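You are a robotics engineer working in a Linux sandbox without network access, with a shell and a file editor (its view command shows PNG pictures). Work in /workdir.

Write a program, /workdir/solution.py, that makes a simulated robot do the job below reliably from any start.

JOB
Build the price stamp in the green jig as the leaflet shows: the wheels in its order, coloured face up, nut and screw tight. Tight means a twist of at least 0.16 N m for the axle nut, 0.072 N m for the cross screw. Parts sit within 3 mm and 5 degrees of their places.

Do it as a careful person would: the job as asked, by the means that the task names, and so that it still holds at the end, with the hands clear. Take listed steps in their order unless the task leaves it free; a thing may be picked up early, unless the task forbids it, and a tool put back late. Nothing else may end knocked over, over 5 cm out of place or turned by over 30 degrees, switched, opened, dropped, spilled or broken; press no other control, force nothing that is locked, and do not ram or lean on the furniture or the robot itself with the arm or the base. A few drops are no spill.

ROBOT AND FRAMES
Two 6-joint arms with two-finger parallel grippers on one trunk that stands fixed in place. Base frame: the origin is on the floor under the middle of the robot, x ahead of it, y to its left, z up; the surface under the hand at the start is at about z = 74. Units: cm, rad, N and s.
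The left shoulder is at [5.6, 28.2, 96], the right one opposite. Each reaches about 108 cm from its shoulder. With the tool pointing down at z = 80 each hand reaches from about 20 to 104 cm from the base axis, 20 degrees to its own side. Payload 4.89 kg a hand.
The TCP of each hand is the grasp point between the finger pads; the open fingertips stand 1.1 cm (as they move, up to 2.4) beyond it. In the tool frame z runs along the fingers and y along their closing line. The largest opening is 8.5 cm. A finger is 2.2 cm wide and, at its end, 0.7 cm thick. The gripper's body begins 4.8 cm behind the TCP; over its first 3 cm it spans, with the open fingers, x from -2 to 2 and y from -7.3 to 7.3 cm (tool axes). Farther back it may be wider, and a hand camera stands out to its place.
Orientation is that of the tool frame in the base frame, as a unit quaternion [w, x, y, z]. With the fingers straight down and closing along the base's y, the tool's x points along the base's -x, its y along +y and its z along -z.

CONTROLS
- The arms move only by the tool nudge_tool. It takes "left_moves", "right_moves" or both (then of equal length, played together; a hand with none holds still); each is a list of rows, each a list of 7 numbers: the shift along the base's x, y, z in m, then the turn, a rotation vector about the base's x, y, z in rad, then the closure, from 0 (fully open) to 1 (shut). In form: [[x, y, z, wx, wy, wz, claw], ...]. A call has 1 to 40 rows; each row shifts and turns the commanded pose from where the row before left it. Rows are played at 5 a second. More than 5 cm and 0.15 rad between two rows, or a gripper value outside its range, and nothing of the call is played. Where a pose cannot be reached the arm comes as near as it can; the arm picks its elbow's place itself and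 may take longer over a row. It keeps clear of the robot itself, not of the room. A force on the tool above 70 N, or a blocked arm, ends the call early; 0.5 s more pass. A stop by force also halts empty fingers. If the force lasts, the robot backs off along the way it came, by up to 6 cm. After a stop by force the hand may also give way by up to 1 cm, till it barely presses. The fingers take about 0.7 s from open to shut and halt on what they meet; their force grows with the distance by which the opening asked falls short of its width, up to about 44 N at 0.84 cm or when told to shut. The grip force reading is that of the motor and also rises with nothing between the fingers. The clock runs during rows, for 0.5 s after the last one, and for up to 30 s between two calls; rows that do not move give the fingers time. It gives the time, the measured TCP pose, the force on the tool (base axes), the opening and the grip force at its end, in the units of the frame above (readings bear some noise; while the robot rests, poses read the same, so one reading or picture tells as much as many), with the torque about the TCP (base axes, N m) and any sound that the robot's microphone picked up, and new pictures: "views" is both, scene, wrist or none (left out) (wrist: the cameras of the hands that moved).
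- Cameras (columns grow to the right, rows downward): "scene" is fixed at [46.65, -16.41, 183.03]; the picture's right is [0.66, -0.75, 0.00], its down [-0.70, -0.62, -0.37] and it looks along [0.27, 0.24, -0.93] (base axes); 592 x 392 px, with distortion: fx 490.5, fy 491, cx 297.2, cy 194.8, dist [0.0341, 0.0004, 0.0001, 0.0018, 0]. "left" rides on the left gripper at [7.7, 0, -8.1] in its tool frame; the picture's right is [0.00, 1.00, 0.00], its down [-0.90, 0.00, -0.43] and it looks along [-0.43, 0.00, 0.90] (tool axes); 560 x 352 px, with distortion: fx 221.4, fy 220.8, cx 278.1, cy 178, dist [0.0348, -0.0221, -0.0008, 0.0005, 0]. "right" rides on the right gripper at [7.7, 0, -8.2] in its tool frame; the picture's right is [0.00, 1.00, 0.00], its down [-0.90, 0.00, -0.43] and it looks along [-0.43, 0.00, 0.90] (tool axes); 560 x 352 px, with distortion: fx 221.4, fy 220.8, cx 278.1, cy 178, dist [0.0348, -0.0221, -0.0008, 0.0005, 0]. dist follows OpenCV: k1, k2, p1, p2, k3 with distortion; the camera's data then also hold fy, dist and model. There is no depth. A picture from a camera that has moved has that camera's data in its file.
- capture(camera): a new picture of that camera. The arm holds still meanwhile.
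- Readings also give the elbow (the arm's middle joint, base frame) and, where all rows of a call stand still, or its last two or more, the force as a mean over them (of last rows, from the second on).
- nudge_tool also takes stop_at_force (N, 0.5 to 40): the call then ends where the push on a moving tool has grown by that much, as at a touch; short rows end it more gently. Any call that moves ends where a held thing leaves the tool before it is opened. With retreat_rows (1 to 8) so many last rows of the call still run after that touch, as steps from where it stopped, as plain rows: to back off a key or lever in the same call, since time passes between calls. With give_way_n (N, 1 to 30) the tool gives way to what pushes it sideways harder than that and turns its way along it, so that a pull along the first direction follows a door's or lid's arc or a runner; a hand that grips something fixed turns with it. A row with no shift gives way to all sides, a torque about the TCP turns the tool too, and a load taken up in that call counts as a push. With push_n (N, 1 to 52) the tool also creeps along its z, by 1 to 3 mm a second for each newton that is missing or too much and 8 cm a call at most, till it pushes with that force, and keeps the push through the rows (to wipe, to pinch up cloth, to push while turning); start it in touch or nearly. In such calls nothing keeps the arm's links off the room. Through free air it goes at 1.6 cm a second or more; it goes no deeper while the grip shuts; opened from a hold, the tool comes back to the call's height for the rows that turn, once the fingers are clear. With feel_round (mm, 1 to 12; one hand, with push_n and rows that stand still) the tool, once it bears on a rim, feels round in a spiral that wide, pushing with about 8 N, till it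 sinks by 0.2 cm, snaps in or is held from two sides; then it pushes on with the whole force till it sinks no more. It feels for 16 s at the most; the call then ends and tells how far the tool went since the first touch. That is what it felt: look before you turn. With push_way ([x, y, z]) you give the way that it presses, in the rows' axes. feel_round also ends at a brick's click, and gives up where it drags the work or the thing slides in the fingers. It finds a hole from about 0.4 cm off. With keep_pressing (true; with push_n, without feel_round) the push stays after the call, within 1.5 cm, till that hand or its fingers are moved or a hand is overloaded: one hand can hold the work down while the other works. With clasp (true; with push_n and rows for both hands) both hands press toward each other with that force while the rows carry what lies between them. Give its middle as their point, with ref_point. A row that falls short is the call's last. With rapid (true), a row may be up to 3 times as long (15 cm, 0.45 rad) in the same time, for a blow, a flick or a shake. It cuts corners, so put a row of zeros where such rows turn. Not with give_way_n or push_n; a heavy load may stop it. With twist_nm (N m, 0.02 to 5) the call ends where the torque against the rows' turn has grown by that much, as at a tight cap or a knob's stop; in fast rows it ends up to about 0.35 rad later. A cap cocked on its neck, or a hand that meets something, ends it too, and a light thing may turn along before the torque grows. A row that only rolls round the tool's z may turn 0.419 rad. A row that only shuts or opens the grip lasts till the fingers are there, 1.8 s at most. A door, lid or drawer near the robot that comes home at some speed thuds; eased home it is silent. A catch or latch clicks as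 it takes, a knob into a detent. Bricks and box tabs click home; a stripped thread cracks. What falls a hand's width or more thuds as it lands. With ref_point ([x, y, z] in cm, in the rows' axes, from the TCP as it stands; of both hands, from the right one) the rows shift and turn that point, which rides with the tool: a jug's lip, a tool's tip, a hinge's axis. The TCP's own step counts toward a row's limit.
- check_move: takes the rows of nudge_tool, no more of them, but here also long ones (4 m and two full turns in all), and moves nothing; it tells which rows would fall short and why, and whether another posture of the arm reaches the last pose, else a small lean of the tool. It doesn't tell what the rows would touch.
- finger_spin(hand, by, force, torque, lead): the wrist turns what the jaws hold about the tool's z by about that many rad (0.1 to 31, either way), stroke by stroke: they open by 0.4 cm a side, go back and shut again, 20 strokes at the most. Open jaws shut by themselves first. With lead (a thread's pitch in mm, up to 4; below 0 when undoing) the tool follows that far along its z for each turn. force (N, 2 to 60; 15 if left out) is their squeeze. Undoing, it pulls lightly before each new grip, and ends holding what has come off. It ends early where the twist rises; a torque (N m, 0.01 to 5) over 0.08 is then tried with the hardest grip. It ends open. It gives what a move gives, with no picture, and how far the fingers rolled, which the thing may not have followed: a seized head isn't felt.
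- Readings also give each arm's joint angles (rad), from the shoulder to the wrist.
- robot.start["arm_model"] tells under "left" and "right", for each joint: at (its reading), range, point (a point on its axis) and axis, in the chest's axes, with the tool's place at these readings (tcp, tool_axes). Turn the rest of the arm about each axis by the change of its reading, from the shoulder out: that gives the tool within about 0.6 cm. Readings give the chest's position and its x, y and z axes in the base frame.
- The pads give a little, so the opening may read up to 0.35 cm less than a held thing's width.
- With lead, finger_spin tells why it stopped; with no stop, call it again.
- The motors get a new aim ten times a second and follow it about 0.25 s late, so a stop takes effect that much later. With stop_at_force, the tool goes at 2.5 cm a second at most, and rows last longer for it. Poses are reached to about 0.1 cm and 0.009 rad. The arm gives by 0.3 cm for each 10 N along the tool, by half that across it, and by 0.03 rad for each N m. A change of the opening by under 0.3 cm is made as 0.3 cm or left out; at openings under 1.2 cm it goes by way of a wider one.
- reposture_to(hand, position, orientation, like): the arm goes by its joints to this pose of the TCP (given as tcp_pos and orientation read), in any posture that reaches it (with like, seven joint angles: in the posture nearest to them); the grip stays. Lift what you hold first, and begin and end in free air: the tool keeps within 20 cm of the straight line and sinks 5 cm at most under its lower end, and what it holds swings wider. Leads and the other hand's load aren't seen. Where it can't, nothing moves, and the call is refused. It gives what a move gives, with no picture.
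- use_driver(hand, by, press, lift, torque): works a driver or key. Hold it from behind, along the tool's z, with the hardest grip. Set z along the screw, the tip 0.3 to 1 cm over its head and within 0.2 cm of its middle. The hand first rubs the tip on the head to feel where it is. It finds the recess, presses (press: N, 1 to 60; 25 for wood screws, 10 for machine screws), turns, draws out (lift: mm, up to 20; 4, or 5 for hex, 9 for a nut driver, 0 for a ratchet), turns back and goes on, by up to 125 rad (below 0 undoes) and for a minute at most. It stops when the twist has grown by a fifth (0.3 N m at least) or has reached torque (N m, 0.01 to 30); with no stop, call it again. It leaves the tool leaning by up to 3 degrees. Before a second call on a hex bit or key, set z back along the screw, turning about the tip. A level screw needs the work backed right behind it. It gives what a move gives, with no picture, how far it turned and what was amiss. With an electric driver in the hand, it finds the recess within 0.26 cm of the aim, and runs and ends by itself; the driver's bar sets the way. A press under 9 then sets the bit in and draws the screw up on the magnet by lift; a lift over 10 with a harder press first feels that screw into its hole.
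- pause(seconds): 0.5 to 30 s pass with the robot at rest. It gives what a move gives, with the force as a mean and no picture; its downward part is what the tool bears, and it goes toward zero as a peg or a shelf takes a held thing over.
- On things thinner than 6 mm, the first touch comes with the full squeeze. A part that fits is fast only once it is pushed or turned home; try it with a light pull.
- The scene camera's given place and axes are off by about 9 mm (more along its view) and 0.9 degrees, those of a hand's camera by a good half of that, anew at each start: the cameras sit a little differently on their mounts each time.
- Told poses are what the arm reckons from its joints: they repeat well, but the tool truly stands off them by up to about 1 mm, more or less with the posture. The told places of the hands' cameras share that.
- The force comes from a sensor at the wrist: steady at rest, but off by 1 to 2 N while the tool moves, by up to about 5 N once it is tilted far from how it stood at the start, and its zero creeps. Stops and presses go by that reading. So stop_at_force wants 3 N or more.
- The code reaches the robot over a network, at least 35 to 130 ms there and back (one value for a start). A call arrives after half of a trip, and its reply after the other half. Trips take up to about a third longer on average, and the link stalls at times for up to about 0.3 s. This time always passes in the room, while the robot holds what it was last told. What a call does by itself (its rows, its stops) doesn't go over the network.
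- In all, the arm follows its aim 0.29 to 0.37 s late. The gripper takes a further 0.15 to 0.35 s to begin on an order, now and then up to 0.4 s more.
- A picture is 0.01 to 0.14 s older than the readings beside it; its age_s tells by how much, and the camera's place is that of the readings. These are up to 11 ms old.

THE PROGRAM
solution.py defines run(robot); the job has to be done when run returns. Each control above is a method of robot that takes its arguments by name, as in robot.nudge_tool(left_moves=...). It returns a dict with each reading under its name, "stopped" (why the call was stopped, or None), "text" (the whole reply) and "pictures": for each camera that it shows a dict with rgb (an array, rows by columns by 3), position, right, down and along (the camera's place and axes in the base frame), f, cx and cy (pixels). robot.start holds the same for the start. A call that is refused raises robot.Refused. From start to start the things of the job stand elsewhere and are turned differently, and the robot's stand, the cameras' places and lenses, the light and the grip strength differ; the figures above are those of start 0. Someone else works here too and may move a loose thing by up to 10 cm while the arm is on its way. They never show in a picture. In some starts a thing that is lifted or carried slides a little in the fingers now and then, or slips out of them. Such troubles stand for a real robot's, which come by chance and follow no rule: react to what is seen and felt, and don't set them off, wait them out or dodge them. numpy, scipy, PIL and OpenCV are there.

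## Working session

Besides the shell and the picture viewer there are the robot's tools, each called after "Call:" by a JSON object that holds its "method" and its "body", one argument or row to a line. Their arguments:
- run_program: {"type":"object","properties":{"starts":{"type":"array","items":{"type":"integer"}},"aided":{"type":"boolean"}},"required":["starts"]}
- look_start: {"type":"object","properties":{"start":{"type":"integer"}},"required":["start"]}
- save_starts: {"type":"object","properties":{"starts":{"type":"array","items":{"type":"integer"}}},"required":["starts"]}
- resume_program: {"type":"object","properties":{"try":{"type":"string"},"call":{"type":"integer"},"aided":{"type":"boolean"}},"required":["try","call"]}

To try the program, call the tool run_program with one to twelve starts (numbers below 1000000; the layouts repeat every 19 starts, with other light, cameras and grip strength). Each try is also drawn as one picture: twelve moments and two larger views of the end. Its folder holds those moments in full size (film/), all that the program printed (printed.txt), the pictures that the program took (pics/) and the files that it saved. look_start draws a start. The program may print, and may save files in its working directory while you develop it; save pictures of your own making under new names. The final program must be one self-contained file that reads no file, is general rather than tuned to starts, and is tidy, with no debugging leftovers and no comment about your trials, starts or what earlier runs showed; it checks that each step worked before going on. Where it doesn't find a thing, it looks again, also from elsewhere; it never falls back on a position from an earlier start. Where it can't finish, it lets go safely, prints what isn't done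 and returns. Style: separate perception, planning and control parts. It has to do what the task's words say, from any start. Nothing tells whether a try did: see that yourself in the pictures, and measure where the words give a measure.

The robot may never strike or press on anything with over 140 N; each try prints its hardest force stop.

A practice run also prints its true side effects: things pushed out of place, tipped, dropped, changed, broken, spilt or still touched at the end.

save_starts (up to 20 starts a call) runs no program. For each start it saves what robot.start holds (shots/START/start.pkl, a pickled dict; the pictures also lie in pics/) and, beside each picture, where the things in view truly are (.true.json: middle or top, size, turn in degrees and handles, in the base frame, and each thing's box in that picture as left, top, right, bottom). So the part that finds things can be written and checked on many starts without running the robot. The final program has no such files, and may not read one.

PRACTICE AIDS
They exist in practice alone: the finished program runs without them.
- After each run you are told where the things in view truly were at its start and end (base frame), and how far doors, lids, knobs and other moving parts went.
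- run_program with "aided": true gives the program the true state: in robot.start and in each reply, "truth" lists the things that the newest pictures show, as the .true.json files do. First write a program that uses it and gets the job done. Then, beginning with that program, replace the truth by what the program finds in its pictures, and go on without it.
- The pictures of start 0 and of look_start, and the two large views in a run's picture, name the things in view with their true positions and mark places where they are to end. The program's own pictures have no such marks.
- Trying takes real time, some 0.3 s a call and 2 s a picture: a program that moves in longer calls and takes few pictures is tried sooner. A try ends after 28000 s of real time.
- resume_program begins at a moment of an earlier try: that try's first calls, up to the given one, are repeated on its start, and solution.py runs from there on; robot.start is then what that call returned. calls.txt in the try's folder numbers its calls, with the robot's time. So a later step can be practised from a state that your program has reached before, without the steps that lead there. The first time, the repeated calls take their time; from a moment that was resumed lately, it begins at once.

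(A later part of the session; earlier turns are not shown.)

```bash
cd /workdir; cat dev/p5z_parts.py dev/p8_arm.py
```

```text
# ======================================================================================
# Perception: the loose parts
# ======================================================================================

class Kind:
    """A kind of part: its model, how it may lie, and how it shows in pictures."""
    floors = (0.0, TRAY_FLOOR)
    at_rest, anchor = np.eye(4), np.zeros(3)
    spread = (0.5, 0.5, 0.5, 0, 0, 0.2)
    reach, distance, least_support = 0.8, 22.0, 0.55
    measures = (shift_scores,)
    upright = None  # for a thing that lies but is used standing: its standing model, in its lying frame

    def __init__(self, name, shape):
        self.name, self.shape = name, shape

    def sightings(self, view, blockers):
        """Scored rough poses of the anchor of what might be such a part."""
        raise NotImplementedError

    def seed(self, frame):
        return level_pose((*apply(frame, self.anchor)[:2], TABLE + self.floors[0]), yaw_of(frame))

    def rests(self, seed):
        """The poses worth trying for a rough one."""
        return [stepped(seed, [0, 0, 0, 0, 0, turn]) for turn in (-0.1, 0, 0.1)]

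    def likeness(self, views, frame, blockers):
        """How well the colours suit the part, from 0 to 1."""
        return 1.0

    def refit(self, views, frame, blockers, spread=None):
        body = fit(views, self.shape, frame, spread or self.spread, blockers=blockers)
        body.support *= self.likeness(views, body.frame, blockers)
        return body

    def examine(self, views, seed, blockers):
        """The part's best fit near a rough pose; its support tells whether it is there."""
        shifts = shift_grid(self.reach, self.reach / 4, np.array(self.floors) - self.floors[0])
        guesses = best_guesses(views, self.shape, self.rests(seed), shifts, 2, blockers, measures=self.measures)
        return max((self.refit(views, guess, blockers) for guess in guesses), key=lambda body: body.support)

    def grounded(self, views, frame, blockers):
        """The fit with the part on the nearest of its floors, unless it clearly lies on something else."""
        gap = min((TABLE + floor - frame[2, 3] for floor in self.floors), key=abs)
        if abs(gap) > 0.3:
            return self.refit(views, frame, blockers)
        return self.refit(views, shifted(frame, EZ * gap), blockers, (0.5, 0.5, 0, 0, 0, 0.2))


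def colours_at(views, points, blockers):
    """The colours that the views show at the points, and how bright these are for their pictures."""
    found = [sample(view.rgb, view.project(points))[in_sight(view, points, blockers)] for view in views]
    return np.vstack(found), np.concatenate([rgb.max(1) / view.brightness for rgb, view in zip(found, views)])


def all_but_jig(blockers):
    """Coloured parts can be made out even where they lie on the jig."""
    return [body for body in blockers if body.shape is not JIG_SHAPE]


def mean_or_zero(values):
    return float(np.mean(values)) if len(values) else 0.0


class Plate(Kind):
    """A bare metal part, known by its outline alone."""
    least_support = 0.68

    def __init__(self, name, shape, floors):
        super().__init__(name, shape)
        self.floors = floors

    def sightings(self, view, blockers):
        plan = Plan(view, TABLE + self.floors[0] + PLATE, 0.28, blockers)
        return [(score, shifted(frame, -EZ * PLATE))
                for score, frame in plan.outlines(self.shape, PLATE, 0.2, np.radians(np.arange(0, 360, 7.5)))]


class Disc(Kind):
    """A round part with a face of one colour."""

    def __init__(self, name, shape, tint, radius):
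        super().__init__(name, shape)
        self.tint, self.radius, self.height = tint, radius, shape.corners[:, 2].max()

    def match(self, rgb, brightness):
        return tinted(rgb, self.tint) * (np.clip(5 * (brightness - 0.7), 0, 1) if self.tint == "red" else 1)

    def sightings(self, view, blockers):
        plan = Plan(view, TABLE + self.floors[0] + self.height, 0.2, all_but_jig(blockers))
        match = self.match(plan.rgb, plan.rgb.max(2) / view.brightness)
        seen = plan.patches(match, lambda x, y: np.hypot(x, y) - self.radius, self.radius, 0.3)
        return [(score, shifted(frame, -EZ * self.height)) for score, frame in seen]

    def rests(self, seed):
        return [stepped(seed, [0, 0, 0, 0, 0, turn]) for turn in (0, 0.2, 0.4)]

    def face_and_ground(self, views, frame, blockers):
        """The colours on a ring on the face, and on one round the part."""
        return [colours_at(views, apply(frame, at_height(circle(radius), z)), blockers)
                for radius, z in ((self.radius / 2 + 0.25, self.height), (self.radius + 0.8, self.height / 2))]

    def likeness(self, views, frame, blockers):
        face, ground = (mean_or_zero(self.match(*colours)) for colours in self.face_and_ground(views, frame, blockers))
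        return float(np.clip(1.4 * (face - ground), 0, 1))


class Spacer(Disc):
    """A white ring, brighter than all round it."""
    floors = (PEG_TOP, TRAY_FLOOR, 0.0)

    def match(self, rgb, brightness):
        return np.clip(4 * (brightness - 1.05), 0, 1) * (to_hsv(rgb)[1] < 0.2)

    def likeness(self, views, frame, blockers):
        shares = []
        for view in views:
            face, ground = self.face_and_ground([view], frame, blockers)
            if len(face[1]) and len(ground[1]):
                darker = np.mean(ground[1] < 0.92 * np.median(face[1]))
                shares.append(min(1.0, 1.3 * np.mean(self.match(*face))) * min(1.0, 1.1 * darker) ** 2)
        return mean_or_zero(shares)


class HandleBlock(Kind):
    """The block rests on its edge and its knob, or flat where something props the knob."""
    at_rest = pose((0, 0, 0.49), rot(EY * rad(17.7)))
    spread = (0.5, 0.5, 0.5, 0.05, 0.15, 0.15)
    floors = (0.0,)
    reach, anchor = 1.2, np.array([5.6, 0, 3.08])

    @staticmethod
    def match(rgb, brightness):
        return tinted(rgb, "maroon") * np.clip(5 * (1.25 - brightness), 0, 1)

    def sightings(self, view, blockers):
        plan = Plan(view, TABLE + 2.0, 0.3, all_but_jig(blockers))
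        match = self.match(plan.rgb, plan.rgb.max(2) / view.brightness)
        return plan.patches(match, lambda x, y: 1.3 * (np.hypot(x / 2.2, y / 1.3) - 1), 3.0, 0.35,
                            np.radians(np.arange(0, 180, 15)))

    def rests(self, seed):
        frames = []
        for turn, lean in itertools.product(range(0, 360, 12), (6, 17)):
            axes = seed[:3, :3] @ rot(EZ * rad(turn)) @ rot(EY * rad(lean))
            frames.append(pose((*(seed[:3, 3] - axes @ self.anchor)[:2], TABLE + 1.6 * math.sin(rad(lean))), axes))
        return frames

    def likeness(self, views, frame, blockers):
        knob = apply(frame, shift_grid(0.6, 0.3) + self.anchor + (0.6, 0, 0))
        return min(1.0, 1.5 * mean_or_zero(self.match(*colours_at(views, knob, blockers))))

    def grounded(self, views, frame, blockers):
        return self.refit(views, frame, blockers)


class Screw(Kind):
    """The screw lies on its head's rim and its tip, a small grey speck on a plain ground."""
    reach, distance, least_support = 0.6, 17.5, 0.45
    measures = (shift_scores, detail_scores)
    upright = Body(SCREW_SHAPE, SCREW_AT_REST)

    def sightings(self, view, blockers):
        plan = Plan(view, TABLE + 0.55, 0.12, blockers)
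        smooth = cv2.GaussianBlur(plan.rgb, (0, 0), 1.0)
        shade = np.log(smooth.mean(2) + 10)
        rods = [np.uint8((abs(y) < 0.07) & (abs(x) < 1.6))
                for x, y in (plan.cells(1.6, yaw) for yaw in np.radians(np.arange(0, 180, 15)))]
        # Whatever a rod longer than the screw fits into is ground, rim or tool.
        floor = np.max([cv2.morphologyEx(shade, cv2.MORPH_OPEN, rod) for rod in rods], 0)
        ceiling = np.min([cv2.morphologyEx(shade, cv2.MORPH_CLOSE, rod) for rod in rods], 0)
        match = np.where(coloured(smooth, 2), 0, np.minimum(ceiling - floor, 0.3))
        near_colour = cv2.GaussianBlur(np.float32(coloured(smooth, 2)), (0, 0), 4)
        seen = plan.patches(match * (1 - near_colour) ** 4, lambda x, y: np.hypot(x, y) - 0.8, 0.8, 0.03)
        return [(score, shifted(frame, -EZ * 0.55)) for score, frame in seen]

    def rests(self, seed):
        return [level_pose((*seed[:2, 3], TABLE), turn) for turn in np.radians(np.arange(0, 360, 15))]

    @staticmethod
    def glint(view, frame):
        """How much the brightest speck on the head stands out."""
        rgb = sample(view.rgb, view.project(apply(frame, shift_grid(1.2, 0.06) + (0.65, 0, 0.6)))).reshape(41, 41, 3)
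        fine, coarse = (cv2.GaussianBlur(np.log(rgb.mean(2) + 10), (0, 0), blur) for blur in (1.1, 3.7))
        return np.where(coloured(cv2.GaussianBlur(rgb, (0, 0), 1.3), 2), 0, fine - coarse)[14:27, 14:27].max()

    def likeness(self, views, frame, blockers):
        """Bare steel with a glint on its head, and nothing but evenly shaded ground or wood close round it."""
        oval = circle(1.0) * (1.45, 1.0)
        around = apply(frame, at_height(oval, 0.33))
        along = apply(frame @ SCREW_AT_REST, np.outer(np.linspace(0.2, SCREW - 0.1, 9), EZ))
        shares = []
        for view in views:
            rgb, (steel, body) = sample(view.rgb, view.project(around)), colours_at([view], along, blockers)
            ground = in_sight(view, around, blockers) & (to_hsv(rgb)[1] < 0.22)
            if ground.sum() > 8 and len(body):
                shade, slope = np.log(rgb[ground].max(1) + 10), at_height(oval[ground], 1)
                plain = np.mean(abs(slope @ np.linalg.lstsq(slope, shade, rcond=None)[0] - shade) < 0.18)
                bare = np.mean((to_hsv(steel)[1] < 0.2) & (steel.max(1) > 0.3 * np.exp(np.median(shade))))
                shares.append(plain ** 3 * bare * min(1.0, self.glint(view, frame) / 0.25))
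        return min(1.0, 1.15 * mean_or_zero(shares))

    def refit(self, views, frame, blockers, spread=None):
        """Its edges are too faint to pull on, so the best pose close by is searched for."""
        turns = [stepped(frame, [0, 0, 0, 0, 0, turn]) for turn in (-0.14, -0.07, 0, 0.07, 0.14)]
        frame = best_guesses(views, self.shape, turns, shift_grid(0.16, 0.04), 1, blockers, measures=self.measures)[0]
        body = fit(views, self.shape, frame, (0,) * 6, blockers=blockers, reaches=(1.5,))
        covered = np.mean([detail_scores(view, self.shape, frame, np.zeros((1, 3)), blockers) for view in views])
        body.support = (body.support + covered) / 2 * self.likeness(views, frame, blockers)
        return body


class Screwdriver(Kind):
    """A stubby driver whose black handle has a red neck and a red end."""
    spread = (0.5, 0.5, 0.3, 0, 0.03, 0.15)
    reach, distance, least_support = 1.2, 24.0, 0.5
    anchor = np.array([2.0, 0, 1.6])
    upright = Body(DRIVER_SHAPE, DRIVER_AT_REST)

    def sightings(self, view, blockers):
        plan = Plan(view, TABLE + 2.4, 0.3, all_but_jig(blockers))
        red, black = tinted(plan.rgb, "red"), np.clip(4 - 5 * plan.rgb.max(2) / view.brightness, 0, 1)
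        both = np.minimum(*(cv2.blur(np.float32(match), (21, 21)) for match in (red, black * (1 - red)))) > 0.04
        return plan.patches(np.maximum(red, black) * both, lambda x, y: np.maximum(abs(x) - 2.4, abs(y) - 1.6), 3.0, 0.35,
                            np.radians(np.arange(0, 180, 15)))

    def rests(self, seed):
        return [level_pose((*seed[:2, 3], TABLE), yaw_of(seed) + turn) @ pose((-self.anchor[0], 0, 0))
                for turn in np.radians(np.arange(0, 360, 12))]

    def likeness(self, views, frame, blockers):
        (neck, _), (_, grip) = (colours_at(views, apply(frame, shift_grid(0.3, 0.15) + (x, 0, z)), blockers)
                                for x, z in ((0.0, 2.65), (2.2, 3.3)))
        return min(1.0, 1.5 * mean_or_zero(tinted(neck, "red")), 1.5 * mean_or_zero(grip < 0.8)) if len(neck) else 0.0


AXLE_PLATE = Plate("axle plate", AXLE_SHAPE, (0.0, TRAY_FLOOR))
HANDLE_BLOCK = HandleBlock("handle block", BLOCK_SHAPE)
WHEELS = {tint: Disc(f"{tint} wheel", WHEEL_SHAPE, tint, 1.73) for tint in WHEEL_TINTS}
SPACER_RING = Spacer("spacer", SPACER_SHAPE, None, 1.3)
COVER_PLATE = Plate("cover plate", COVER_SHAPE, (PEG_TOP, TRAY_FLOOR, 0.0))
AXLE_NUT = Disc("axle nut", NUT_SHAPE, "brass", 1.4)
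CROSS_SCREW = Screw("cross screw", LYING_SCREW_SHAPE)
SCREWDRIVER = Screwdriver("screwdriver", LYING_DRIVER_SHAPE)


def confirmed(sightings):
    """The sightings, each with the scores of the best others at its place added."""
    scores = np.array([score for score, _ in sightings])
    places = np.array([frame[:2, 3] for _, frame in sightings])
    return [(score + np.sort(scores[np.linalg.norm(places - frame[:2, 3], axis=1) < 0.9])[-4:].sum(), frame)
            for score, frame in sightings]


def candidates(kind, views, blockers, within, count=12):
    """Fits at the places within the work area where the views suggest such a part, the likeliest first."""
    seen = [(score, frame) for view in views for score, frame in kind.sightings(view, blockers) if within(frame[:3, 3])]
    bodies = []
    for seed in strongest(confirmed(seen), count):
        showing = [view for view in views if in_sight(view, seed[None, :3, 3], blockers)[0]]
        nearest = sorted(showing, key=lambda view: norm(view.eye - seed[:3, 3]))[:3]
        if nearest:
            bodies.append(kind.examine(nearest, seed, blockers))
    return sorted(bodies, key=lambda body: -body.support)


def refit_held(view, load):
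    """The held part's pose in the tool frame; it may have slid or swung between the pads."""
    if load.shape in (SCREW_SHAPE, LYING_SCREW_SHAPE):
        slides = np.array([(x, y, 0) for x in np.arange(-0.6, 0.62, 0.04) for y in np.arange(-0.12, 0.14, 0.04)])
        guess = best_guesses([view], load.shape, [view.tool @ load.frame], slides @ view.tool[:3, :3].T)[0]
        return fit([view], load.shape, inverse(view.tool) @ guess, (0.05, 0.05, 0, 0, 0, 0), held=True, reaches=(1.5,) * 3)
    steady = fit([view], load.shape, load.frame, (0.2, 0.2, 0.01, 0.01, 0.01, 0.03), held=True)
    if steady.support > 0.58:
        return steady
    pads = pose((0, 0, fingertip(view.opening) - 0.4))
    swung = [view.tool @ stepped(pads, [0, 0, 0, 0, angle, 0]) @ inverse(pads) @ load.frame
             for angle in np.radians(np.arange(-24, 25, 6))]
    slides = np.array([(x, 0, z) for x in np.arange(-0.9, 1, 0.15) for z in np.arange(-0.3, 1.3, 0.15)])
    guesses = best_guesses([view], load.shape, swung, slides @ view.tool[:3, :3].T, 2)
    free = max((fit([view], load.shape, inverse(view.tool) @ guess, (0.2, 0.2, 0.2, 0.08, 0.08, 0.05), held=True)
                for guess in guesses), key=lambda body: body.support)
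    between_pads = free.points[:, 2].min() < fingertip(view.opening) - 0.1
    return free if between_pads and free.support > steady.support + 0.1 else steady


def refit_placed(views, part, rise, blockers):
    """The pose of a part that was let go; it may have caught up to that far above its place, and lean."""
    spread = (0.2, 0.2, 0.2, 0.03, 0.03, 0.1)
    placed = fit(views, part.shape, part.frame, spread, blockers=blockers)
    if placed.support > 0.8:
        return placed
    frames = [stepped(part.frame, [0, 0, 0, x, y, 0]) for x in (-0.12, -0.06, 0, 0.06, 0.12) for y in (-0.06, 0, 0.06)]
    guesses = best_guesses(views, part.shape, frames, shift_grid(0.4, 0.2, np.arange(0, rise + 0.3, 0.2)), 3, blockers)
    caught = max((fit(views, part.shape, guess, spread, blockers=blockers) for guess in guesses),
                 key=lambda body: body.support)
    return caught if caught.support > placed.support + 0.05 else placed


def clutter_points(near_views, far_views, middle, blockers, reach=7.5, pitch=0.3):
    """Points over the table that look coloured or black in all near views and in most far ones."""
    points = shift_grid(reach, pitch, np.arange(0.6, 4.1, 1.3 * pitch)) + (*middle[:2], TABLE)
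    hits, misses = np.zeros((2, len(points)))
    for view, weight in [*((view, 9) for view in near_views), *((view, 1) for view in far_views)]:
        if "solid" not in view.cache:
            _, saturation, value = to_hsv(cv2.GaussianBlur(view.rgb, (0, 0), 0.7))
            solid = (saturation * value / (value + 6) > 0.23) | (value < 0.33 * view.brightness)
            view.cache["solid"] = np.float32(solid)
        shown = in_sight(view, view.eye + 3 * (points - view.eye), blockers)
        solid = sample(view.cache["solid"], view.project(points)) > 0.3
        hits, misses = hits + (shown & solid), misses + weight * (shown & ~solid)
        points, hits, misses = (values[misses < 3] for values in (points, hits, misses))
        if not len(points):
            break
    return points[(hits >= 2) & (hits > 3 * misses)]


# ======================================================================================
# Control: one arm
# ======================================================================================

class Arm:
    def __init__(self, robot, hand):
        self.robot, self.hand, self.reply = robot, hand, robot.start
        chest = pose(robot.start["chest position"], np.transpose(robot.start["chest axes"]))
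        self.linkage = Linkage(robot.start["arm_model"][hand], chest)
        self.mount = Mount(self.tool, robot.start["pictures"][hand])
        self.side = 1 if hand == "left" else -1
        self.closure = 0.0
        self.load, self.load_width, self.lost_at = None, 0.0, None

    def reading(self, name):
        return np.array(self.reply[f"{self.hand}_{name}"], float)

    @property
    def tool(self):
        w, x, y, z = self.reading("orientation")
        return pose(self.reading("tcp_pos"), Rotation.from_quat([x, y, z, w]).as_matrix())

    @property
    def opening(self):
        return float(self.reading("opening"))

    @property
    def rig(self):
        return Rig(self, self.opening, self.load)

    def play(self, steps, **options):
        """Plays steps of [shift in cm, turn]; tells whether they were stopped."""
        rows = [[*(float(v) / 100 for v in step[:3]), *map(float, step[3:]), self.closure] for step in steps]
        for first in range(0, len(rows), 40):
            self.reply = self.robot.nudge_tool(**{f"{self.hand}_moves": rows[first:first + 40]}, **options)
            if self.load and self.opening < 0.8 * self.load_width - 0.1:
                self.load, self.lost_at = None, self.tool[:3, 3]
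                raise Slip("it slipped out of the fingers")
            if self.reply["stopped"]:
                return True
        return False

    def feel(self, *goals, stride=0.4, turn=0.12, **options):
        """Goes straight from goal to goal; tells whether it was stopped."""
        way = [self.tool]
        for goal in goals:
            if norm(offset_between(way[-1], goal)) > 1e-4:
                way += self.linkage.between(way[-1], goal, stride, turn)
        steps = [[*(b[:3, 3] - a[:3, 3]), *rotvec(b[:3, :3] @ a[:3, :3].T)] for a, b in itertools.pairwise(way)]
        return self.play(steps + [np.zeros(6)], **options)

    def move(self, *goals, stride=4.0, **options):
        """Goes through free air."""
        if self.feel(*goals, stride=stride, **options) or norm((self.tool - goals[-1])[:3, 3]) > 1.0:
            raise Setback(f"the {self.hand} arm was held up on its way")

    def settle(self, goal, tolerance=0.025):
        """Goes to a goal close by and works off the error that the joints' friction leaves."""
        for _ in range(4):
            self.feel(goal, stride=1.0)
            if norm((self.tool - goal)[:2, 3]) < tolerance:
                break

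    def lower(self, bottom, wary):
        """Goes straight down till it touches, slowly round the wary heights; tells whether it touched."""
        height, steps = self.tool[2, 3], []
        while height > bottom + 0.01:
            slow = any(-0.25 < height - level < 0.7 for level in wary)
            steps.append(min(0.1 if slow else 0.35, height - bottom))
            height -= steps[-1]
        return self.play([[0, 0, -step, 0, 0, 0] for step in [*steps, 0]], stop_at_force=4)

    def lift(self, height, stride=1.0):
        self.feel(shifted(self.tool, EZ * height), stride=stride)

    def grip(self, opening):
        self.load = None
        closure = float(np.clip(1 - opening / FULL_OPENING, 0, 1))
        if closure != self.closure:
            self.closure = closure
            self.play(np.zeros((3, 6)))

    def take(self, pinch, shape, frame):
        """Shuts the fingers on a part at that pose and checks its width."""
        self.grip(0)
        if abs(self.opening - pinch.width) > 0.12 + 0.06 * pinch.width:
            self.grip(max(pinch.opening, self.opening + 0.8))
            raise Setback("the fingers did not shut on the part as planned")
        held = inverse(self.tool) @ frame
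        self.load, self.load_width = Body(shape, shifted(held, -EY * apply(held, pinch.point)[1])), self.opening

    def release(self):
        self.grip(self.opening + 0.9)

    def spin(self, lead, twist):
        """Turns what lies between the fingers for a while; tells whether it came up to the twist."""
        self.load = None
        self.reply = self.robot.finger_spin(hand=self.hand, by=16.0, force=20, torque=twist, lead=lead)
        self.closure = 1 - self.opening / FULL_OPENING
        return "rose to the torque" in (self.reply["stopped"] or "")

    def drive(self, twist):
        """Works the screwdriver that it holds over a screw; tells whether it came up to the twist."""
        self.reply = self.robot.use_driver(hand=self.hand, by=40.0, press=10, lift=4, torque=twist)
        return "twist" in (self.reply["stopped"] or "")

    def look(self):
        picture = self.robot.capture(camera=self.hand)["pictures"][self.hand]
        return View(picture, self.mount, self.reading("tcp_pos"), self.opening)


class Pilot:
    """Moves one arm at a time through the room, with the other one parked."""

    def __init__(self, arms, room):
        self.arms, self.room, self.busy = arms, room, set(arms)
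        self.rests = {arm: pose((42, 33 * arm.side, 102), DOWN) for arm in arms}
        room.parked = {arm: Rig(arm, FULL_OPENING).spheres(self.rests[arm]) for arm in arms}

    def nearest_first(self, point):
        return sorted(self.arms, key=lambda arm: norm(arm.linkage.base - point) - 10 * (arm in self.busy))

    def park(self, arm):
        if arm in self.busy:
            arm.move(*self.room.route(arm.rig, arm.tool, self.rests[arm]))
            self.busy.remove(arm)

    def travel(self, arm, goal):
        for other in self.arms:
            if other is not arm:
                self.park(other)
        self.busy.add(arm)
        *across, last = self.room.route(arm.rig, arm.tool, goal)
        if across[-1][2, 3] < last[2, 3] + 1.5:
            arm.move(*across, last)
        else:
            arm.move(*across)
            arm.move(last, stride=0.5, stop_at_force=8)

    def view_from(self, arm, tool):
        if arm.opening < FULL_OPENING - 0.5:
            arm.move(arm.rig.raised(arm.tool), stride=2.0)
            arm.grip(FULL_OPENING)
        self.travel(arm, tool)
        return arm.look()
```

```bash
cd /workdir; cat dev/p3_models.py dev/p4_fitting.py dev/p5_finding.py
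```

```text
# ======================================================================================
# Perception: the things' models. Origins lie at the bottom, on the axis of the axle where
# a part has one, and x runs from the axle toward the handle.
# ======================================================================================

TABLE = 74.0
TRAY_FLOOR, PEG_TOP = 0.5, 1.3
JIG_TOP = 0.95
PLATE = 0.38
AXLE = 8.5
BLOCK_X, BLOCK = 4.3, 6.15
WHEEL, SPACER, COVER, NUT = 0.9, 0.4, 0.38, 1.4
COVER_SEAT = 6.6
SCREW, SHANK = 1.78, 1.42
PAN_HEAD = [(SHANK, 0.45), (SHANK + 0.2, 0.45), (SHANK + 0.31, 0.39), (SCREW, 0.28)]
SCREW_AT_REST = pose((0, 0, 0.33), rot(EY * rad(80))) @ pose((0, 0, -SCREW / 2))
DRIVER_SHAFT = [(0, 0.05), (0.43, 0.26), (4.27, 0.26)]
DRIVER_HANDLE = [(4.27, 1.16), (4.5, 1.42), (5.37, 1.32), (6.32, 1.67), (7.83, 1.75), (8.55, 1.78), (9.07, 1.38), (9.38, 0.77)]
DRIVER_AT_REST = pose((0, 0, 1.23), rot(EY * rad(84.5))) @ pose((0, 0, -4.75))
ALONG_X = np.array([[0.0, 1, 0], [0, 0, 1], [1, 0, 0]]).T
SHEET = pose((0, 0, 0.45), rot(EX * rad(60)))
WHEEL_ICONS = [(11.0, 26.3), (19.1, 26.3), (-13.2, 17.45), (-5.1, 17.45), (2.95, 17.45)]
KNOB = [(1.6, 0.9), (2.4, 0.68), (3.4, 0.56), (4.6, 0.93), (5.8, 1.36), (6.8, 1.35), (7.6, 1.11), (7.9, 0.6)]

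JIG_SHAPE = Shape(
    [prism(rectangle(-4, 14, -4.2, 4.2), 0, JIG_TOP), prism(rectangle(9.35, 10.27, -1.18, 1.18), JIG_TOP, 2.95)],
    [marking(rectangle(-2.45, 7.06, -2.45, 2.45), 1.18), marking(tongue(1.595, 6.2), 1.18)]
    + [marking(circle(0.39, x, y, 12), 0.93) for x in (-3.17, 13.24) for y in (-3.32, 3.32)])
AXLE_SHAPE = Shape(
    [prism(tongue(1.5, 6.1), 0, PLATE), *turned([(PLATE, 0.4), (AXLE - 0.2, 0.4), (AXLE, 0.3)])]
    + [prism(circle(0.25, x, 0, 12), PLATE, 1.2) for x in (3.5, 5.1)])
BLOCK_SHAPE = Shape(
    [prism(rectangle(-1.6, 1.6, -1.3, 1.3), 0, BLOCK), *turned(KNOB, pose((0, 0, 3.08), ALONG_X))],
    [marking(circle(0.24, sides=12), BLOCK)])
WHEEL_SHAPE = Shape([prism(circle(2.06, sides=10) @ rot(EZ * math.pi / 2)[:2, :2], 0, WHEEL)],
                    [marking(circle(1.73), WHEEL), marking(circle(0.46), WHEEL)])
SPACER_SHAPE = Shape([prism(circle(1.3, sides=36), 0, SPACER)], [marking(circle(0.45), SPACER)])
COVER_SHAPE = Shape([prism(tongue(1.5, 6.1), 0, COVER)],
                    [marking(circle(0.44), COVER), marking(circle(0.29, BLOCK_X, 0, 16), COVER)])
NUT_SHAPE = Shape([prism(circle(1.37, sides=36), 0.4, NUT), prism(circle(0.7), 0, 0.4, rims=(False, False))],
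                  [marking(circle(0.45), NUT)])
SCREW_SHAPE, LYING_SCREW_SHAPE = (
    Shape(turned([(0, 0.2), (SHANK, 0.2)], frame, spacing=0.08) + turned(PAN_HEAD, frame, spacing=0.08, rims=(0,)),
          [marking(circle(0.27), SCREW, 0.08, frame)]) for frame in (np.eye(4), SCREW_AT_REST))
DRIVER_SHAPE, LYING_DRIVER_SHAPE = (
    Shape(turned(DRIVER_SHAFT, frame, spacing=0.1) + turned(DRIVER_HANDLE, frame, rounded_square(2.5) * (0.95, 1), rims=(2, 5)))
    for frame in (np.eye(4), DRIVER_AT_REST))
LEAFLET_SHAPE = Shape([Solid(*(apply(SHEET, at_height(rectangle(-21, 21, 0, 30), z)) for z in (-0.05, 0)), spacing=0.6)])
EASEL_SHAPE = Shape([Solid(at_height(rectangle(-21, 21, 0, 19.5), 0), at_height(rectangle(-21, 21, 14.9, 15.2), 26.5),
                           spacing=2)])


def fingertip(opening):
    """How far the fingertips stand beyond the TCP; the fingers swing on links."""
    return math.sqrt(5.75 ** 2 - (opening / 2 - 0.57) ** 2) - 3.33


@functools.lru_cache(maxsize=256)
def hand_shape(opening):
    """The pads, links and palm in the tool frame."""
    half, tip = opening / 2, fingertip(opening)
    solids = [prism(rectangle(-3.1, 3.1, -3.8, 3.8), -14, -6.4)]
    for side in (-1, 1):
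        def ring(width, inner, outer, z):
            return at_height(rectangle(-width, width, *sorted((side * inner, side * outer))), z)
        solids += [Solid(ring(1.1, half, half + 0.75, tip - 3.75), ring(1.1, half, half + 0.7, tip)),
                   Solid(ring(0.75, half + 0.5, half + 1.6, tip - 4.4), ring(0.75, half + 0.5, half + 1.2, tip - 0.5)),
                   Solid(ring(1.95, 0.7, 7.0, -8.0), ring(1.95, half + 0.1, half + 3.0, tip - 4.4))]
    return Shape(solids)


# ======================================================================================
# Perception: fitting models to the edges in pictures
# ======================================================================================

@dataclass(eq=False)
class Body:
    """A shape at a pose: in the base frame, or in the tool frame while it is held."""
    shape: Shape
    frame: np.ndarray
    support: float = 0.0

    @property
    def points(self):
        return apply(self.frame, self.shape.points)

    @property
    def middle(self):
        return apply(self.frame, (self.shape.corners.min(0) + self.shape.corners.max(0)) / 2)

    def hides(self, eye, points, margin):
        back = inverse(self.frame)
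        return self.shape.hides(apply(back, eye), apply(back, points), margin)


def in_sight(view, points, blockers=()):
    """Which points lie in the picture, with neither the fingers nor a blocker before them."""
    pixels = view.project(points)
    seen = np.all((pixels > 4) & (pixels < view.size - 5), 1)
    for body in (Body(hand_shape(round(view.opening, 1)), view.tool), *blockers):
        seen[seen] = ~body.hides(view.eye, points[seen], 0.06)
    return seen


def seen_outline(view, shape, frame, blockers=()):
    """The outline's points and tangents that the view shows, in the shape's frame."""
    index = shape.outline(apply(inverse(frame), view.eye))
    index = index[in_sight(view, apply(frame, shape.points[index]), blockers)]
    return shape.points[index], shape.tangents[index]


def pixel_tangents(view, points, tangents):
    pixels = view.project(points)
    return pixels, unit(view.project(points + 0.02 * tangents) - pixels)


def edge_field(rgb, blur, floor=3.0):
    """Per pixel, a vector at twice the edge's angle, near unit length on clear edges."""
    gx, gy = (cv2.Sobel(rgb, cv2.CV_32F, *order, scale=0.125) for order in ((1, 0), (0, 1)))
    xx, yy, xy = (cv2.GaussianBlur(np.sum(product, 2), (0, 0), blur) for product in (gx * gx, gy * gy, gx * gy))
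    return np.dstack([yy - xx, -2 * xy]) / (xx + yy + floor ** 2)[..., None]


def doubled(directions):
    x, y = directions[..., 0], directions[..., 1]
    return np.stack([x * x - y * y, 2 * x * y], -1)


def shift_scores(view, shape, frame, shifts, blockers=(), blur=0.8):
    """How well the outline lies on edges for each shift of the frame, from -1 to 1."""
    points, tangents = seen_outline(view, shape, frame, blockers)
    if len(points) < 8:
        return np.zeros(len(shifts))
    stride = 1 + len(points) // 150
    points, tangents = apply(frame, points[::stride]), tangents[::stride] @ frame[:3, :3].T
    directions = doubled(pixel_tangents(view, points, tangents)[1])
    if blur not in view.cache:
        view.cache[blur] = edge_field(view.rgb, blur)
    found = sample(view.cache[blur], view.project(points + shifts[:, None]))
    return np.sum(found * directions, 2).mean(1)


def detail_scores(view, shape, frame, shifts, blockers=(), blur=0.8):
    """How much of the colourless fine detail round a small shape its silhouette covers for each shift, from 0 to 1."""
    if "detail" not in view.cache:
        grey = np.clip(view.rgb.mean(2), 0, 255)
        detail = np.minimum(abs(np.log((grey + 10) / (cv2.medianBlur(np.uint8(grey), 11) + np.float32(10)))), 0.4)
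        view.cache["detail"] = detail * ~coloured(cv2.GaussianBlur(view.rgb, (0, 0), blur), 1)
    body = Body(shape, frame)
    if not in_sight(view, body.middle[None], blockers)[0]:
        return np.zeros(len(shifts))
    centre = view.project(body.middle)
    around = centre + shift_grid(round(1.4 * view.focal[0] / norm(view.eye - body.middle)), 1)[:, :2]
    inside = around[body.hides(view.eye, view.eye + 100 * view.rays(around), 0.02)]
    found = sample(view.cache["detail"], inside + (view.project(body.middle + shifts) - centre)[:, None])
    return found.mean(1) / max(0.05, np.sort(sample(view.cache["detail"], around))[-len(inside):].mean())


def shift_grid(reach, step, heights=(0.0,)):
    ticks = np.arange(-round(reach / step), round(reach / step) + 1) * step
    return np.array([(x, y, z) for x in ticks for y in ticks for z in heights])


def best_guesses(views, shape, frames, shifts, count=1, blockers=(), blur=0.8, measures=(shift_scores,)):
    """The best shift of each frame; the best few of these."""
    ranked = []
    for frame in frames:
        scores = sum(measure(view, shape, frame, shifts, blockers, blur) for view in views for measure in measures)
        ranked.append((scores.max(), shifted(frame, shifts[scores.argmax()])))
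    return [frame for _, frame in sorted(ranked, key=lambda entry: -entry[0])[:count]]


def nearest_edges(view, points, tangents, reach):
    """For each outline point: the edge pixel next to it, the outline's normal, and a weight."""
    pixels, along = pixel_tangents(view, points, tangents)
    across = along[:, ::-1] * (-1, 1)
    offsets = np.arange(-reach - 1, reach + 1.01, 0.25)
    comb = pixels[:, None] + offsets[:, None] * across[:, None]
    profile = sum(sample(view.rgb, comb + k * along[:, None], cv2.INTER_CUBIC) for k in (-1, 0, 1)) / 3
    slope = np.linalg.norm(profile[:, 4:] - profile[:, :-4], axis=2)
    before, middle, after, offsets = slope[:, :-2], slope[:, 1:-1], slope[:, 2:], offsets[3:-3]
    merit = ((middle >= before) & (middle > after)) * np.minimum(middle, 25) * np.exp(-1.4 * (offsets / reach) ** 2)
    best = merit.argmax(1)
    a, b, c, merit = (values[np.arange(len(points)), best] for values in (before, middle, after, merit))
    offset = offsets[best] + 0.25 * np.clip(0.5 * (a - c) / np.minimum(a - 2 * b + c, -1e-6), -1, 1)
    return pixels + across * offset[:, None], across, np.where(merit > 0, np.clip((b - 3) / 10, 0, 1), 0)


def offset_between(frame, other):
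    """The step that takes the frame to the other."""
    relative = inverse(frame) @ other
    return np.concatenate([relative[:3, 3], rotvec(relative[:3, :3])])


def robust_step(jacobian, misses, weights, scale, spread, strayed):
    """A least-squares step that plays down outliers and is tied to a prior."""
    prior = (0.5 / np.maximum(spread, 1e-5)) ** 2
    step = np.zeros(len(prior))
    for _ in range(4):
        trust = weights / (1 + ((misses - jacobian @ step) / scale) ** 2)
        step = np.linalg.solve(jacobian.T @ (jacobian * trust[:, None]) + np.diag(prior),
                               jacobian.T @ (trust * misses) - prior * strayed)
    return step


def pose_jacobian(view, frame, points, across):
    """How the points' pixels move across the outline with each of the frame's six steps."""
    pixels = view.project(apply(frame, points))
    moved = view.project(np.array([apply(stepped(frame, step), points) for step in np.eye(6) * 1e-4]))
    return np.sum((moved - pixels) * across, 2).T / 1e-4


def fit(views, shape, frame, spread, held=False, blockers=(), prior=None, reaches=(3, 2, 2, 1.5, 1.5, 1.5)):
    """Pulls the shape onto the edges near it; spread bounds each of its frame's six steps."""
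    prior = frame if prior is None else prior
    for reach in reaches:
        rows = []
        for view in views:
            place = view.tool @ frame if held else frame
            points, tangents = seen_outline(view, shape, place, blockers)
            if len(points) >= 8:
                edges, across, weights = nearest_edges(view, apply(place, points), tangents @ place[:3, :3].T, reach)
                misses = np.sum((edges - view.project(apply(place, points))) * across, 1)
                rows.append((pose_jacobian(view, place, points, across), misses, weights))
        if not rows:
            return Body(shape, frame)
        jacobian, misses, weights = (np.concatenate(column) for column in zip(*rows))
        step = robust_step(jacobian, misses, weights, reach / 4, np.array(spread), offset_between(prior, frame))
        frame = stepped(frame, step)
    return Body(shape, frame, float(np.mean(np.minimum(2 * weights, 1) * (np.abs(misses) < 0.7))))


def mount_step(views, frame, marks, spread, prior):
    """One step for the camera's mount and the jig's pose, from (points, pixels, normals, weights) per view."""
    mount, rows = views[0].mount, []
    start = mount.true
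    for view, (points, pixels, across, weights) in zip(views, marks):
        world = apply(frame, points)
        here, by_mount = view.project(world), []
        for step in np.eye(6) * 1e-4:
            mount.true = stepped(start, step)
            by_mount.append(np.sum((view.project(world) - here) * across, 1) / 1e-4)
        mount.true = start
        rows.append((np.column_stack([pose_jacobian(view, frame, points, across), *by_mount]),
                     np.sum((pixels - here) * across, 1), weights))
    jacobian, misses, weights = (np.concatenate(column) for column in zip(*rows))
    strayed = np.concatenate([offset_between(prior, frame), offset_between(mount.told, start)])
    scale = max(0.35, float(np.median(np.abs(misses))))
    step = robust_step(jacobian, misses, weights, scale, np.array([*spread, 1, 1, 1, 0.02, 0.02, 0.02]), strayed)
    mount.true = stepped(start, step[6:])
    return stepped(frame, step[:6])


def calibrate(views, frame):
    """Finds the camera's true mount, and the jig with it, from varied views of the jig."""
    turns = [stepped(frame, [0, 0, 0, 0, 0, angle]) for angle in (-0.04, 0, 0.04)]
    shifts, spread, prior = shift_grid(2.4, 0.24, (-1.2, -0.6, 0, 0.6, 1.2)), (3, 3, 0.004, 0, 0, 0.2), frame
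    guesses = [best_guesses([view], JIG_SHAPE, turns, shifts, blur=1.3)[0] for view in views]
    alone = [fit([view], JIG_SHAPE, guess, (1, 1, 1, 0.02, 0.02, 0.05)) for view, guess in zip(views, guesses)]
    marks = []
    for view, body in zip(views, alone):
        points, tangents = seen_outline(view, JIG_SHAPE, body.frame)
        pixels, along = pixel_tangents(view, apply(body.frame, points), tangents @ body.frame[:3, :3].T)
        marks.append((points, pixels, along[:, ::-1] * (-1, 1), np.full(len(points), body.support ** 2)))
    for _ in range(6):
        frame = mount_step(views, frame, marks, spread, prior)
    for reach in (2.5, 2, 1.5, 1.5, 1.5):
        outlines = [seen_outline(view, JIG_SHAPE, frame) for view in views]
        marks = [(points, *nearest_edges(view, apply(frame, points), tangents @ frame[:3, :3].T, reach))
                 for view, (points, tangents) in zip(views, outlines)]
        frame = mount_step(views, frame, marks, spread, prior)
    return fit(views, JIG_SHAPE, frame, (0.1, 0.1, 0, 0, 0, 0.01), reaches=(1.5,))


# ======================================================================================
# Perception: finding things
# ======================================================================================

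# hue, its tolerance (degrees), and the least saturation
WHEEL_TINTS = ("red", "blue", "yellow")
TINTS = {"red": (3, 16, 0.35), "blue": (223, 25, 0.3), "yellow": (47, 10, 0.45), "brass": (42, 8, 0.5),
         "maroon": (3, 20, 0.25), "green": (148, 25, 0.28)}


def to_hsv(rgb):
    return np.moveaxis(cv2.cvtColor(np.float32(rgb).reshape(-1, 1, 3), cv2.COLOR_RGB2HSV).reshape(rgb.shape), -1, 0)


def coloured(rgb, margin):
    """Which pixels of a picture lie within the margin of a clear colour."""
    return ndimage.binary_dilation(to_hsv(rgb)[1] > 0.22, iterations=margin)


def hue_miss(hue, tint):
    return np.abs((hue - TINTS[tint][0] + 180) % 360 - 180)


def tinted(rgb, tint):
    """How well pixels match a tint, from 0 to 1."""
    _, width, least = TINTS[tint]
    hue, saturation, value = to_hsv(rgb)
    return (np.clip(2.5 - 2 * hue_miss(hue, tint) / width, 0, 1)
            * np.clip(0.5 + 8 * (saturation * value / (value + 6) - least), 0, 1))


def clear_pixels(view, blockers=()):
    """1 where the picture shows neither the hand nor a blocker, else 0."""
    pixels = np.stack(np.meshgrid(*(np.arange(1.5, size, 4) for size in view.size)), -1)
    far = (view.eye + 200 * view.rays(pixels)).reshape(-1, 3)
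    hidden = [body.hides(view.eye, far, 0.15) for body in (Body(hand_shape(round(view.opening, 1)), view.tool), *blockers)]
    clear = cv2.erode(np.float32(~np.any(hidden, 0)).reshape(pixels.shape[:2]), np.ones((2, 2)))
    clear = cv2.resize(clear, tuple(view.size), interpolation=cv2.INTER_NEAREST)
    clear[[0, -1]] = clear[:, [0, -1]] = 0
    return clear


class Plan:
    """A view laid flat on a level plane: rows run along the base's y, columns along its x."""

    def __init__(self, view, height, pitch=0.2, blockers=()):
        reach = 1.5 * (view.eye[2] - height)
        xs, ys = (np.arange(-reach, reach, pitch) + middle for middle in view.eye[:2])
        self.points = np.stack(np.broadcast_arrays(xs, ys[:, None], height), -1)
        pixels = view.project(self.points)
        valid = sample(clear_pixels(view, blockers), pixels) > 0.99
        used = (ndimage.find_objects(np.uint8(valid)) or [np.s_[:9, :9]])[0]
        self.points, self.valid, self.pitch = self.points[used], valid[used], pitch
        self.rgb = sample(view.rgb, pixels[used])

    def cells(self, reach, yaw=0.0):
        """The x and y of a filter's cells, in axes turned by the yaw."""
        ticks = np.arange(-math.ceil(reach / self.pitch), math.ceil(reach / self.pitch) + 1) * self.pitch
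        x, y = np.meshgrid(ticks, ticks)
        return x * math.cos(yaw) + y * math.sin(yaw), y * math.cos(yaw) - x * math.sin(yaw)

    def sightings(self, scores, yaws, least, apart=1.5):
        """The peaks of one score map for each yaw, as (score, pose)."""
        best, index = np.max(scores, 0), np.argmax(scores, 0)
        window = np.ones((2 * round(apart / self.pitch) + 1,) * 2)
        peaks = np.nonzero((best >= cv2.dilate(best, window)) & (best > least) & self.valid)
        return [(float(best[cell]), level_pose(self.points[cell], yaws[index[cell]])) for cell in zip(*peaks)]

    def outlines(self, shape, height, least, yaws):
        """Where edges run like those of the shape's level face at that height."""
        level = (abs(shape.points[:, 2] - height) < 0.01) & (abs(shape.tangents[:, 2]) < 0.01)
        field = edge_field(self.rgb, 0.8, 2.0) * cv2.erode(np.float32(self.valid), np.ones((5, 5)))[..., None]
        reach, scores = math.ceil(abs(shape.points[level, :2]).max() * 1.1 / self.pitch), []
        for yaw in yaws:
            points, tangents = (vectors[level] @ rot(EZ * yaw).T for vectors in (shape.points, shape.tangents))
            columns, rows = np.round(points[:, :2].T / self.pitch).astype(int) + reach
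            kernel = np.zeros((2 * reach + 1, 2 * reach + 1, 2))
            np.add.at(kernel, (rows, columns), doubled(tangents) / len(points))
            scores.append(sum(filtered(field[..., k], kernel[..., k]) for k in range(2)))
        return self.sightings(scores, yaws, least)

    def patches(self, match, outside, reach, least, yaws=(0.0,), border=0.8):
        """Where a patch matches and its border does not; outside(x, y) is the distance from its outline."""
        scores = []
        for yaw in yaws:
            distance = outside(*self.cells(reach + border, yaw))
            inner, outer = distance < 0, (distance > 0.25 * border) & (distance < 1.25 * border)
            scores.append(filtered(match * self.valid, inner / inner.sum() - outer / outer.sum()))
        return self.sightings(scores, yaws, least)


def filtered(image, kernel):
    return cv2.filter2D(np.float32(image), -1, np.float32(kernel), borderType=cv2.BORDER_CONSTANT)


def strongest(sightings, count, apart=2.0):
    """The poses of the best sightings that lie apart from each other."""
    frames = []
    for _, frame in sorted(sightings, key=lambda sighting: -sighting[0]):
        if len(frames) < count and all(norm((frame - other)[:2, 3]) > apart for other in frames):
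            frames.append(frame)
    return frames


def find_jig(views):
    """The jig's pose to about a centimetre, or None."""
    found = []
    for view in views:
        plan = Plan(view, TABLE + JIG_TOP, 0.4)
        seen = plan.patches(tinted(plan.rgb, "green"), lambda x, y: np.maximum(abs(x) - 9, abs(y) - 4.2), 10.5, 0.35,
                            np.radians(np.arange(0, 180, 6)), 1.6)
        for middle in strongest(seen, 2, 6):
            frames = [stepped(middle, [0, 0, -JIG_TOP, 0, 0, turn + half]) @ pose((-5, 0, 0))
                      for turn in (-0.1, -0.05, 0, 0.05, 0.1) for half in (0, math.pi)]
            for guess in best_guesses([view], JIG_SHAPE, frames, shift_grid(1.5, 0.25, (-1.2, -0.6, 0, 0.6, 1.2)), 2):
                found.append(fit([view], JIG_SHAPE, guess, (1, 1, 1, 0.02, 0.02, 0.1)))
    best = max(found, key=lambda body: body.support, default=None)
    if best and best.support > 0.5:
        return level_pose((*best.frame[:2, 3], TABLE), yaw_of(best.frame))
    return None


def find_leaflet(views, jig):
    """The leaflet that stands behind the jig, or None."""
    frames = [stepped(jig, [5, 15, 0, 0, 0, turn]) for turn in np.radians(np.arange(-15, 16, 3))]
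    shifts = np.array([(x, y, 0) for x in np.arange(-20, 20, 0.7) for y in np.arange(-7, 7, 0.7)]) @ jig[:3, :3].T
    guesses = best_guesses(views, LEAFLET_SHAPE, frames, shifts, 3, blur=2.0)
    best = max((fit(views, LEAFLET_SHAPE, guess, (2, 2, 0.3, 0.01, 0, 0.1), reaches=(5, 4, 3, 2, 2, 2))
                for guess in guesses), key=lambda body: body.support)
    return level_pose((*best.frame[:2, 3], TABLE), yaw_of(best.frame)) if best.support > 0.6 else None


def refit_leaflet(views, leaflet):
    guess = best_guesses(views, LEAFLET_SHAPE, [leaflet], shift_grid(2.5, 0.25), blur=1.5)[0]
    return fit(views, LEAFLET_SHAPE, guess, (1, 1, 0.03, 0.002, 0, 0.1), reaches=(6, 4, 3, 2, 2, 2)).frame


def read_wheel_order(views, leaflet):
    """The colours of the wheels that the leaflet's steps call for, or None."""
    order = []
    for x, y in WHEEL_ICONS:
        icon, paper = (apply(leaflet @ SHEET, shift_grid(reach, reach / 4) + (x, y, 0)) for reach in (0.45, 2.0))
        colours = [sample(view.rgb, view.project(icon)).mean(0) / np.median(sample(view.rgb, view.project(paper)), 0)
                   for view in views if in_sight(view, paper).all()]
        if not colours:
            return None
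        hue, saturation, _ = to_hsv(np.mean(colours, 0))
        tint = min(WHEEL_TINTS, key=lambda name: hue_miss(hue, name))
        if saturation < 0.15 or hue_miss(hue, tint) > 20:
            return None
        order.append(tint)
    return order


def find_wall(views, jig, outward, distances, blockers):
    """The wall in a direction from the jig, as (normal, offset), by the shade at its foot; or None."""
    normal = jig[:3, :3] @ outward
    points = (jig[:3, 3] + np.multiply.outer(distances, normal)[:, None]
              + np.multiply.outer(np.arange(-55, 55, 0.5), np.cross(EZ, normal)))
    total, count = np.zeros((2, len(distances)))
    for view in views:
        pixels = view.project(points)
        shade = ndimage.uniform_filter(np.log(sample(view.rgb, pixels).mean(2) + 5), (3, 9))
        ridge = (np.roll(shade, 8, 0) + np.roll(shade, -8, 0)) / 2 - shade
        valid = ndimage.minimum_filter(sample(clear_pixels(view, blockers), pixels), (19, 9), mode="constant") > 0.99
        total += np.sum(np.clip(ridge, -0.1, 0.1) * valid, 1)
        count += np.sum(valid, 1)
    strength = total / (count + 50)
    return (normal, jig[:3, 3] @ normal + distances[strength.argmax()]) if strength.max() > 0.03 else None
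```

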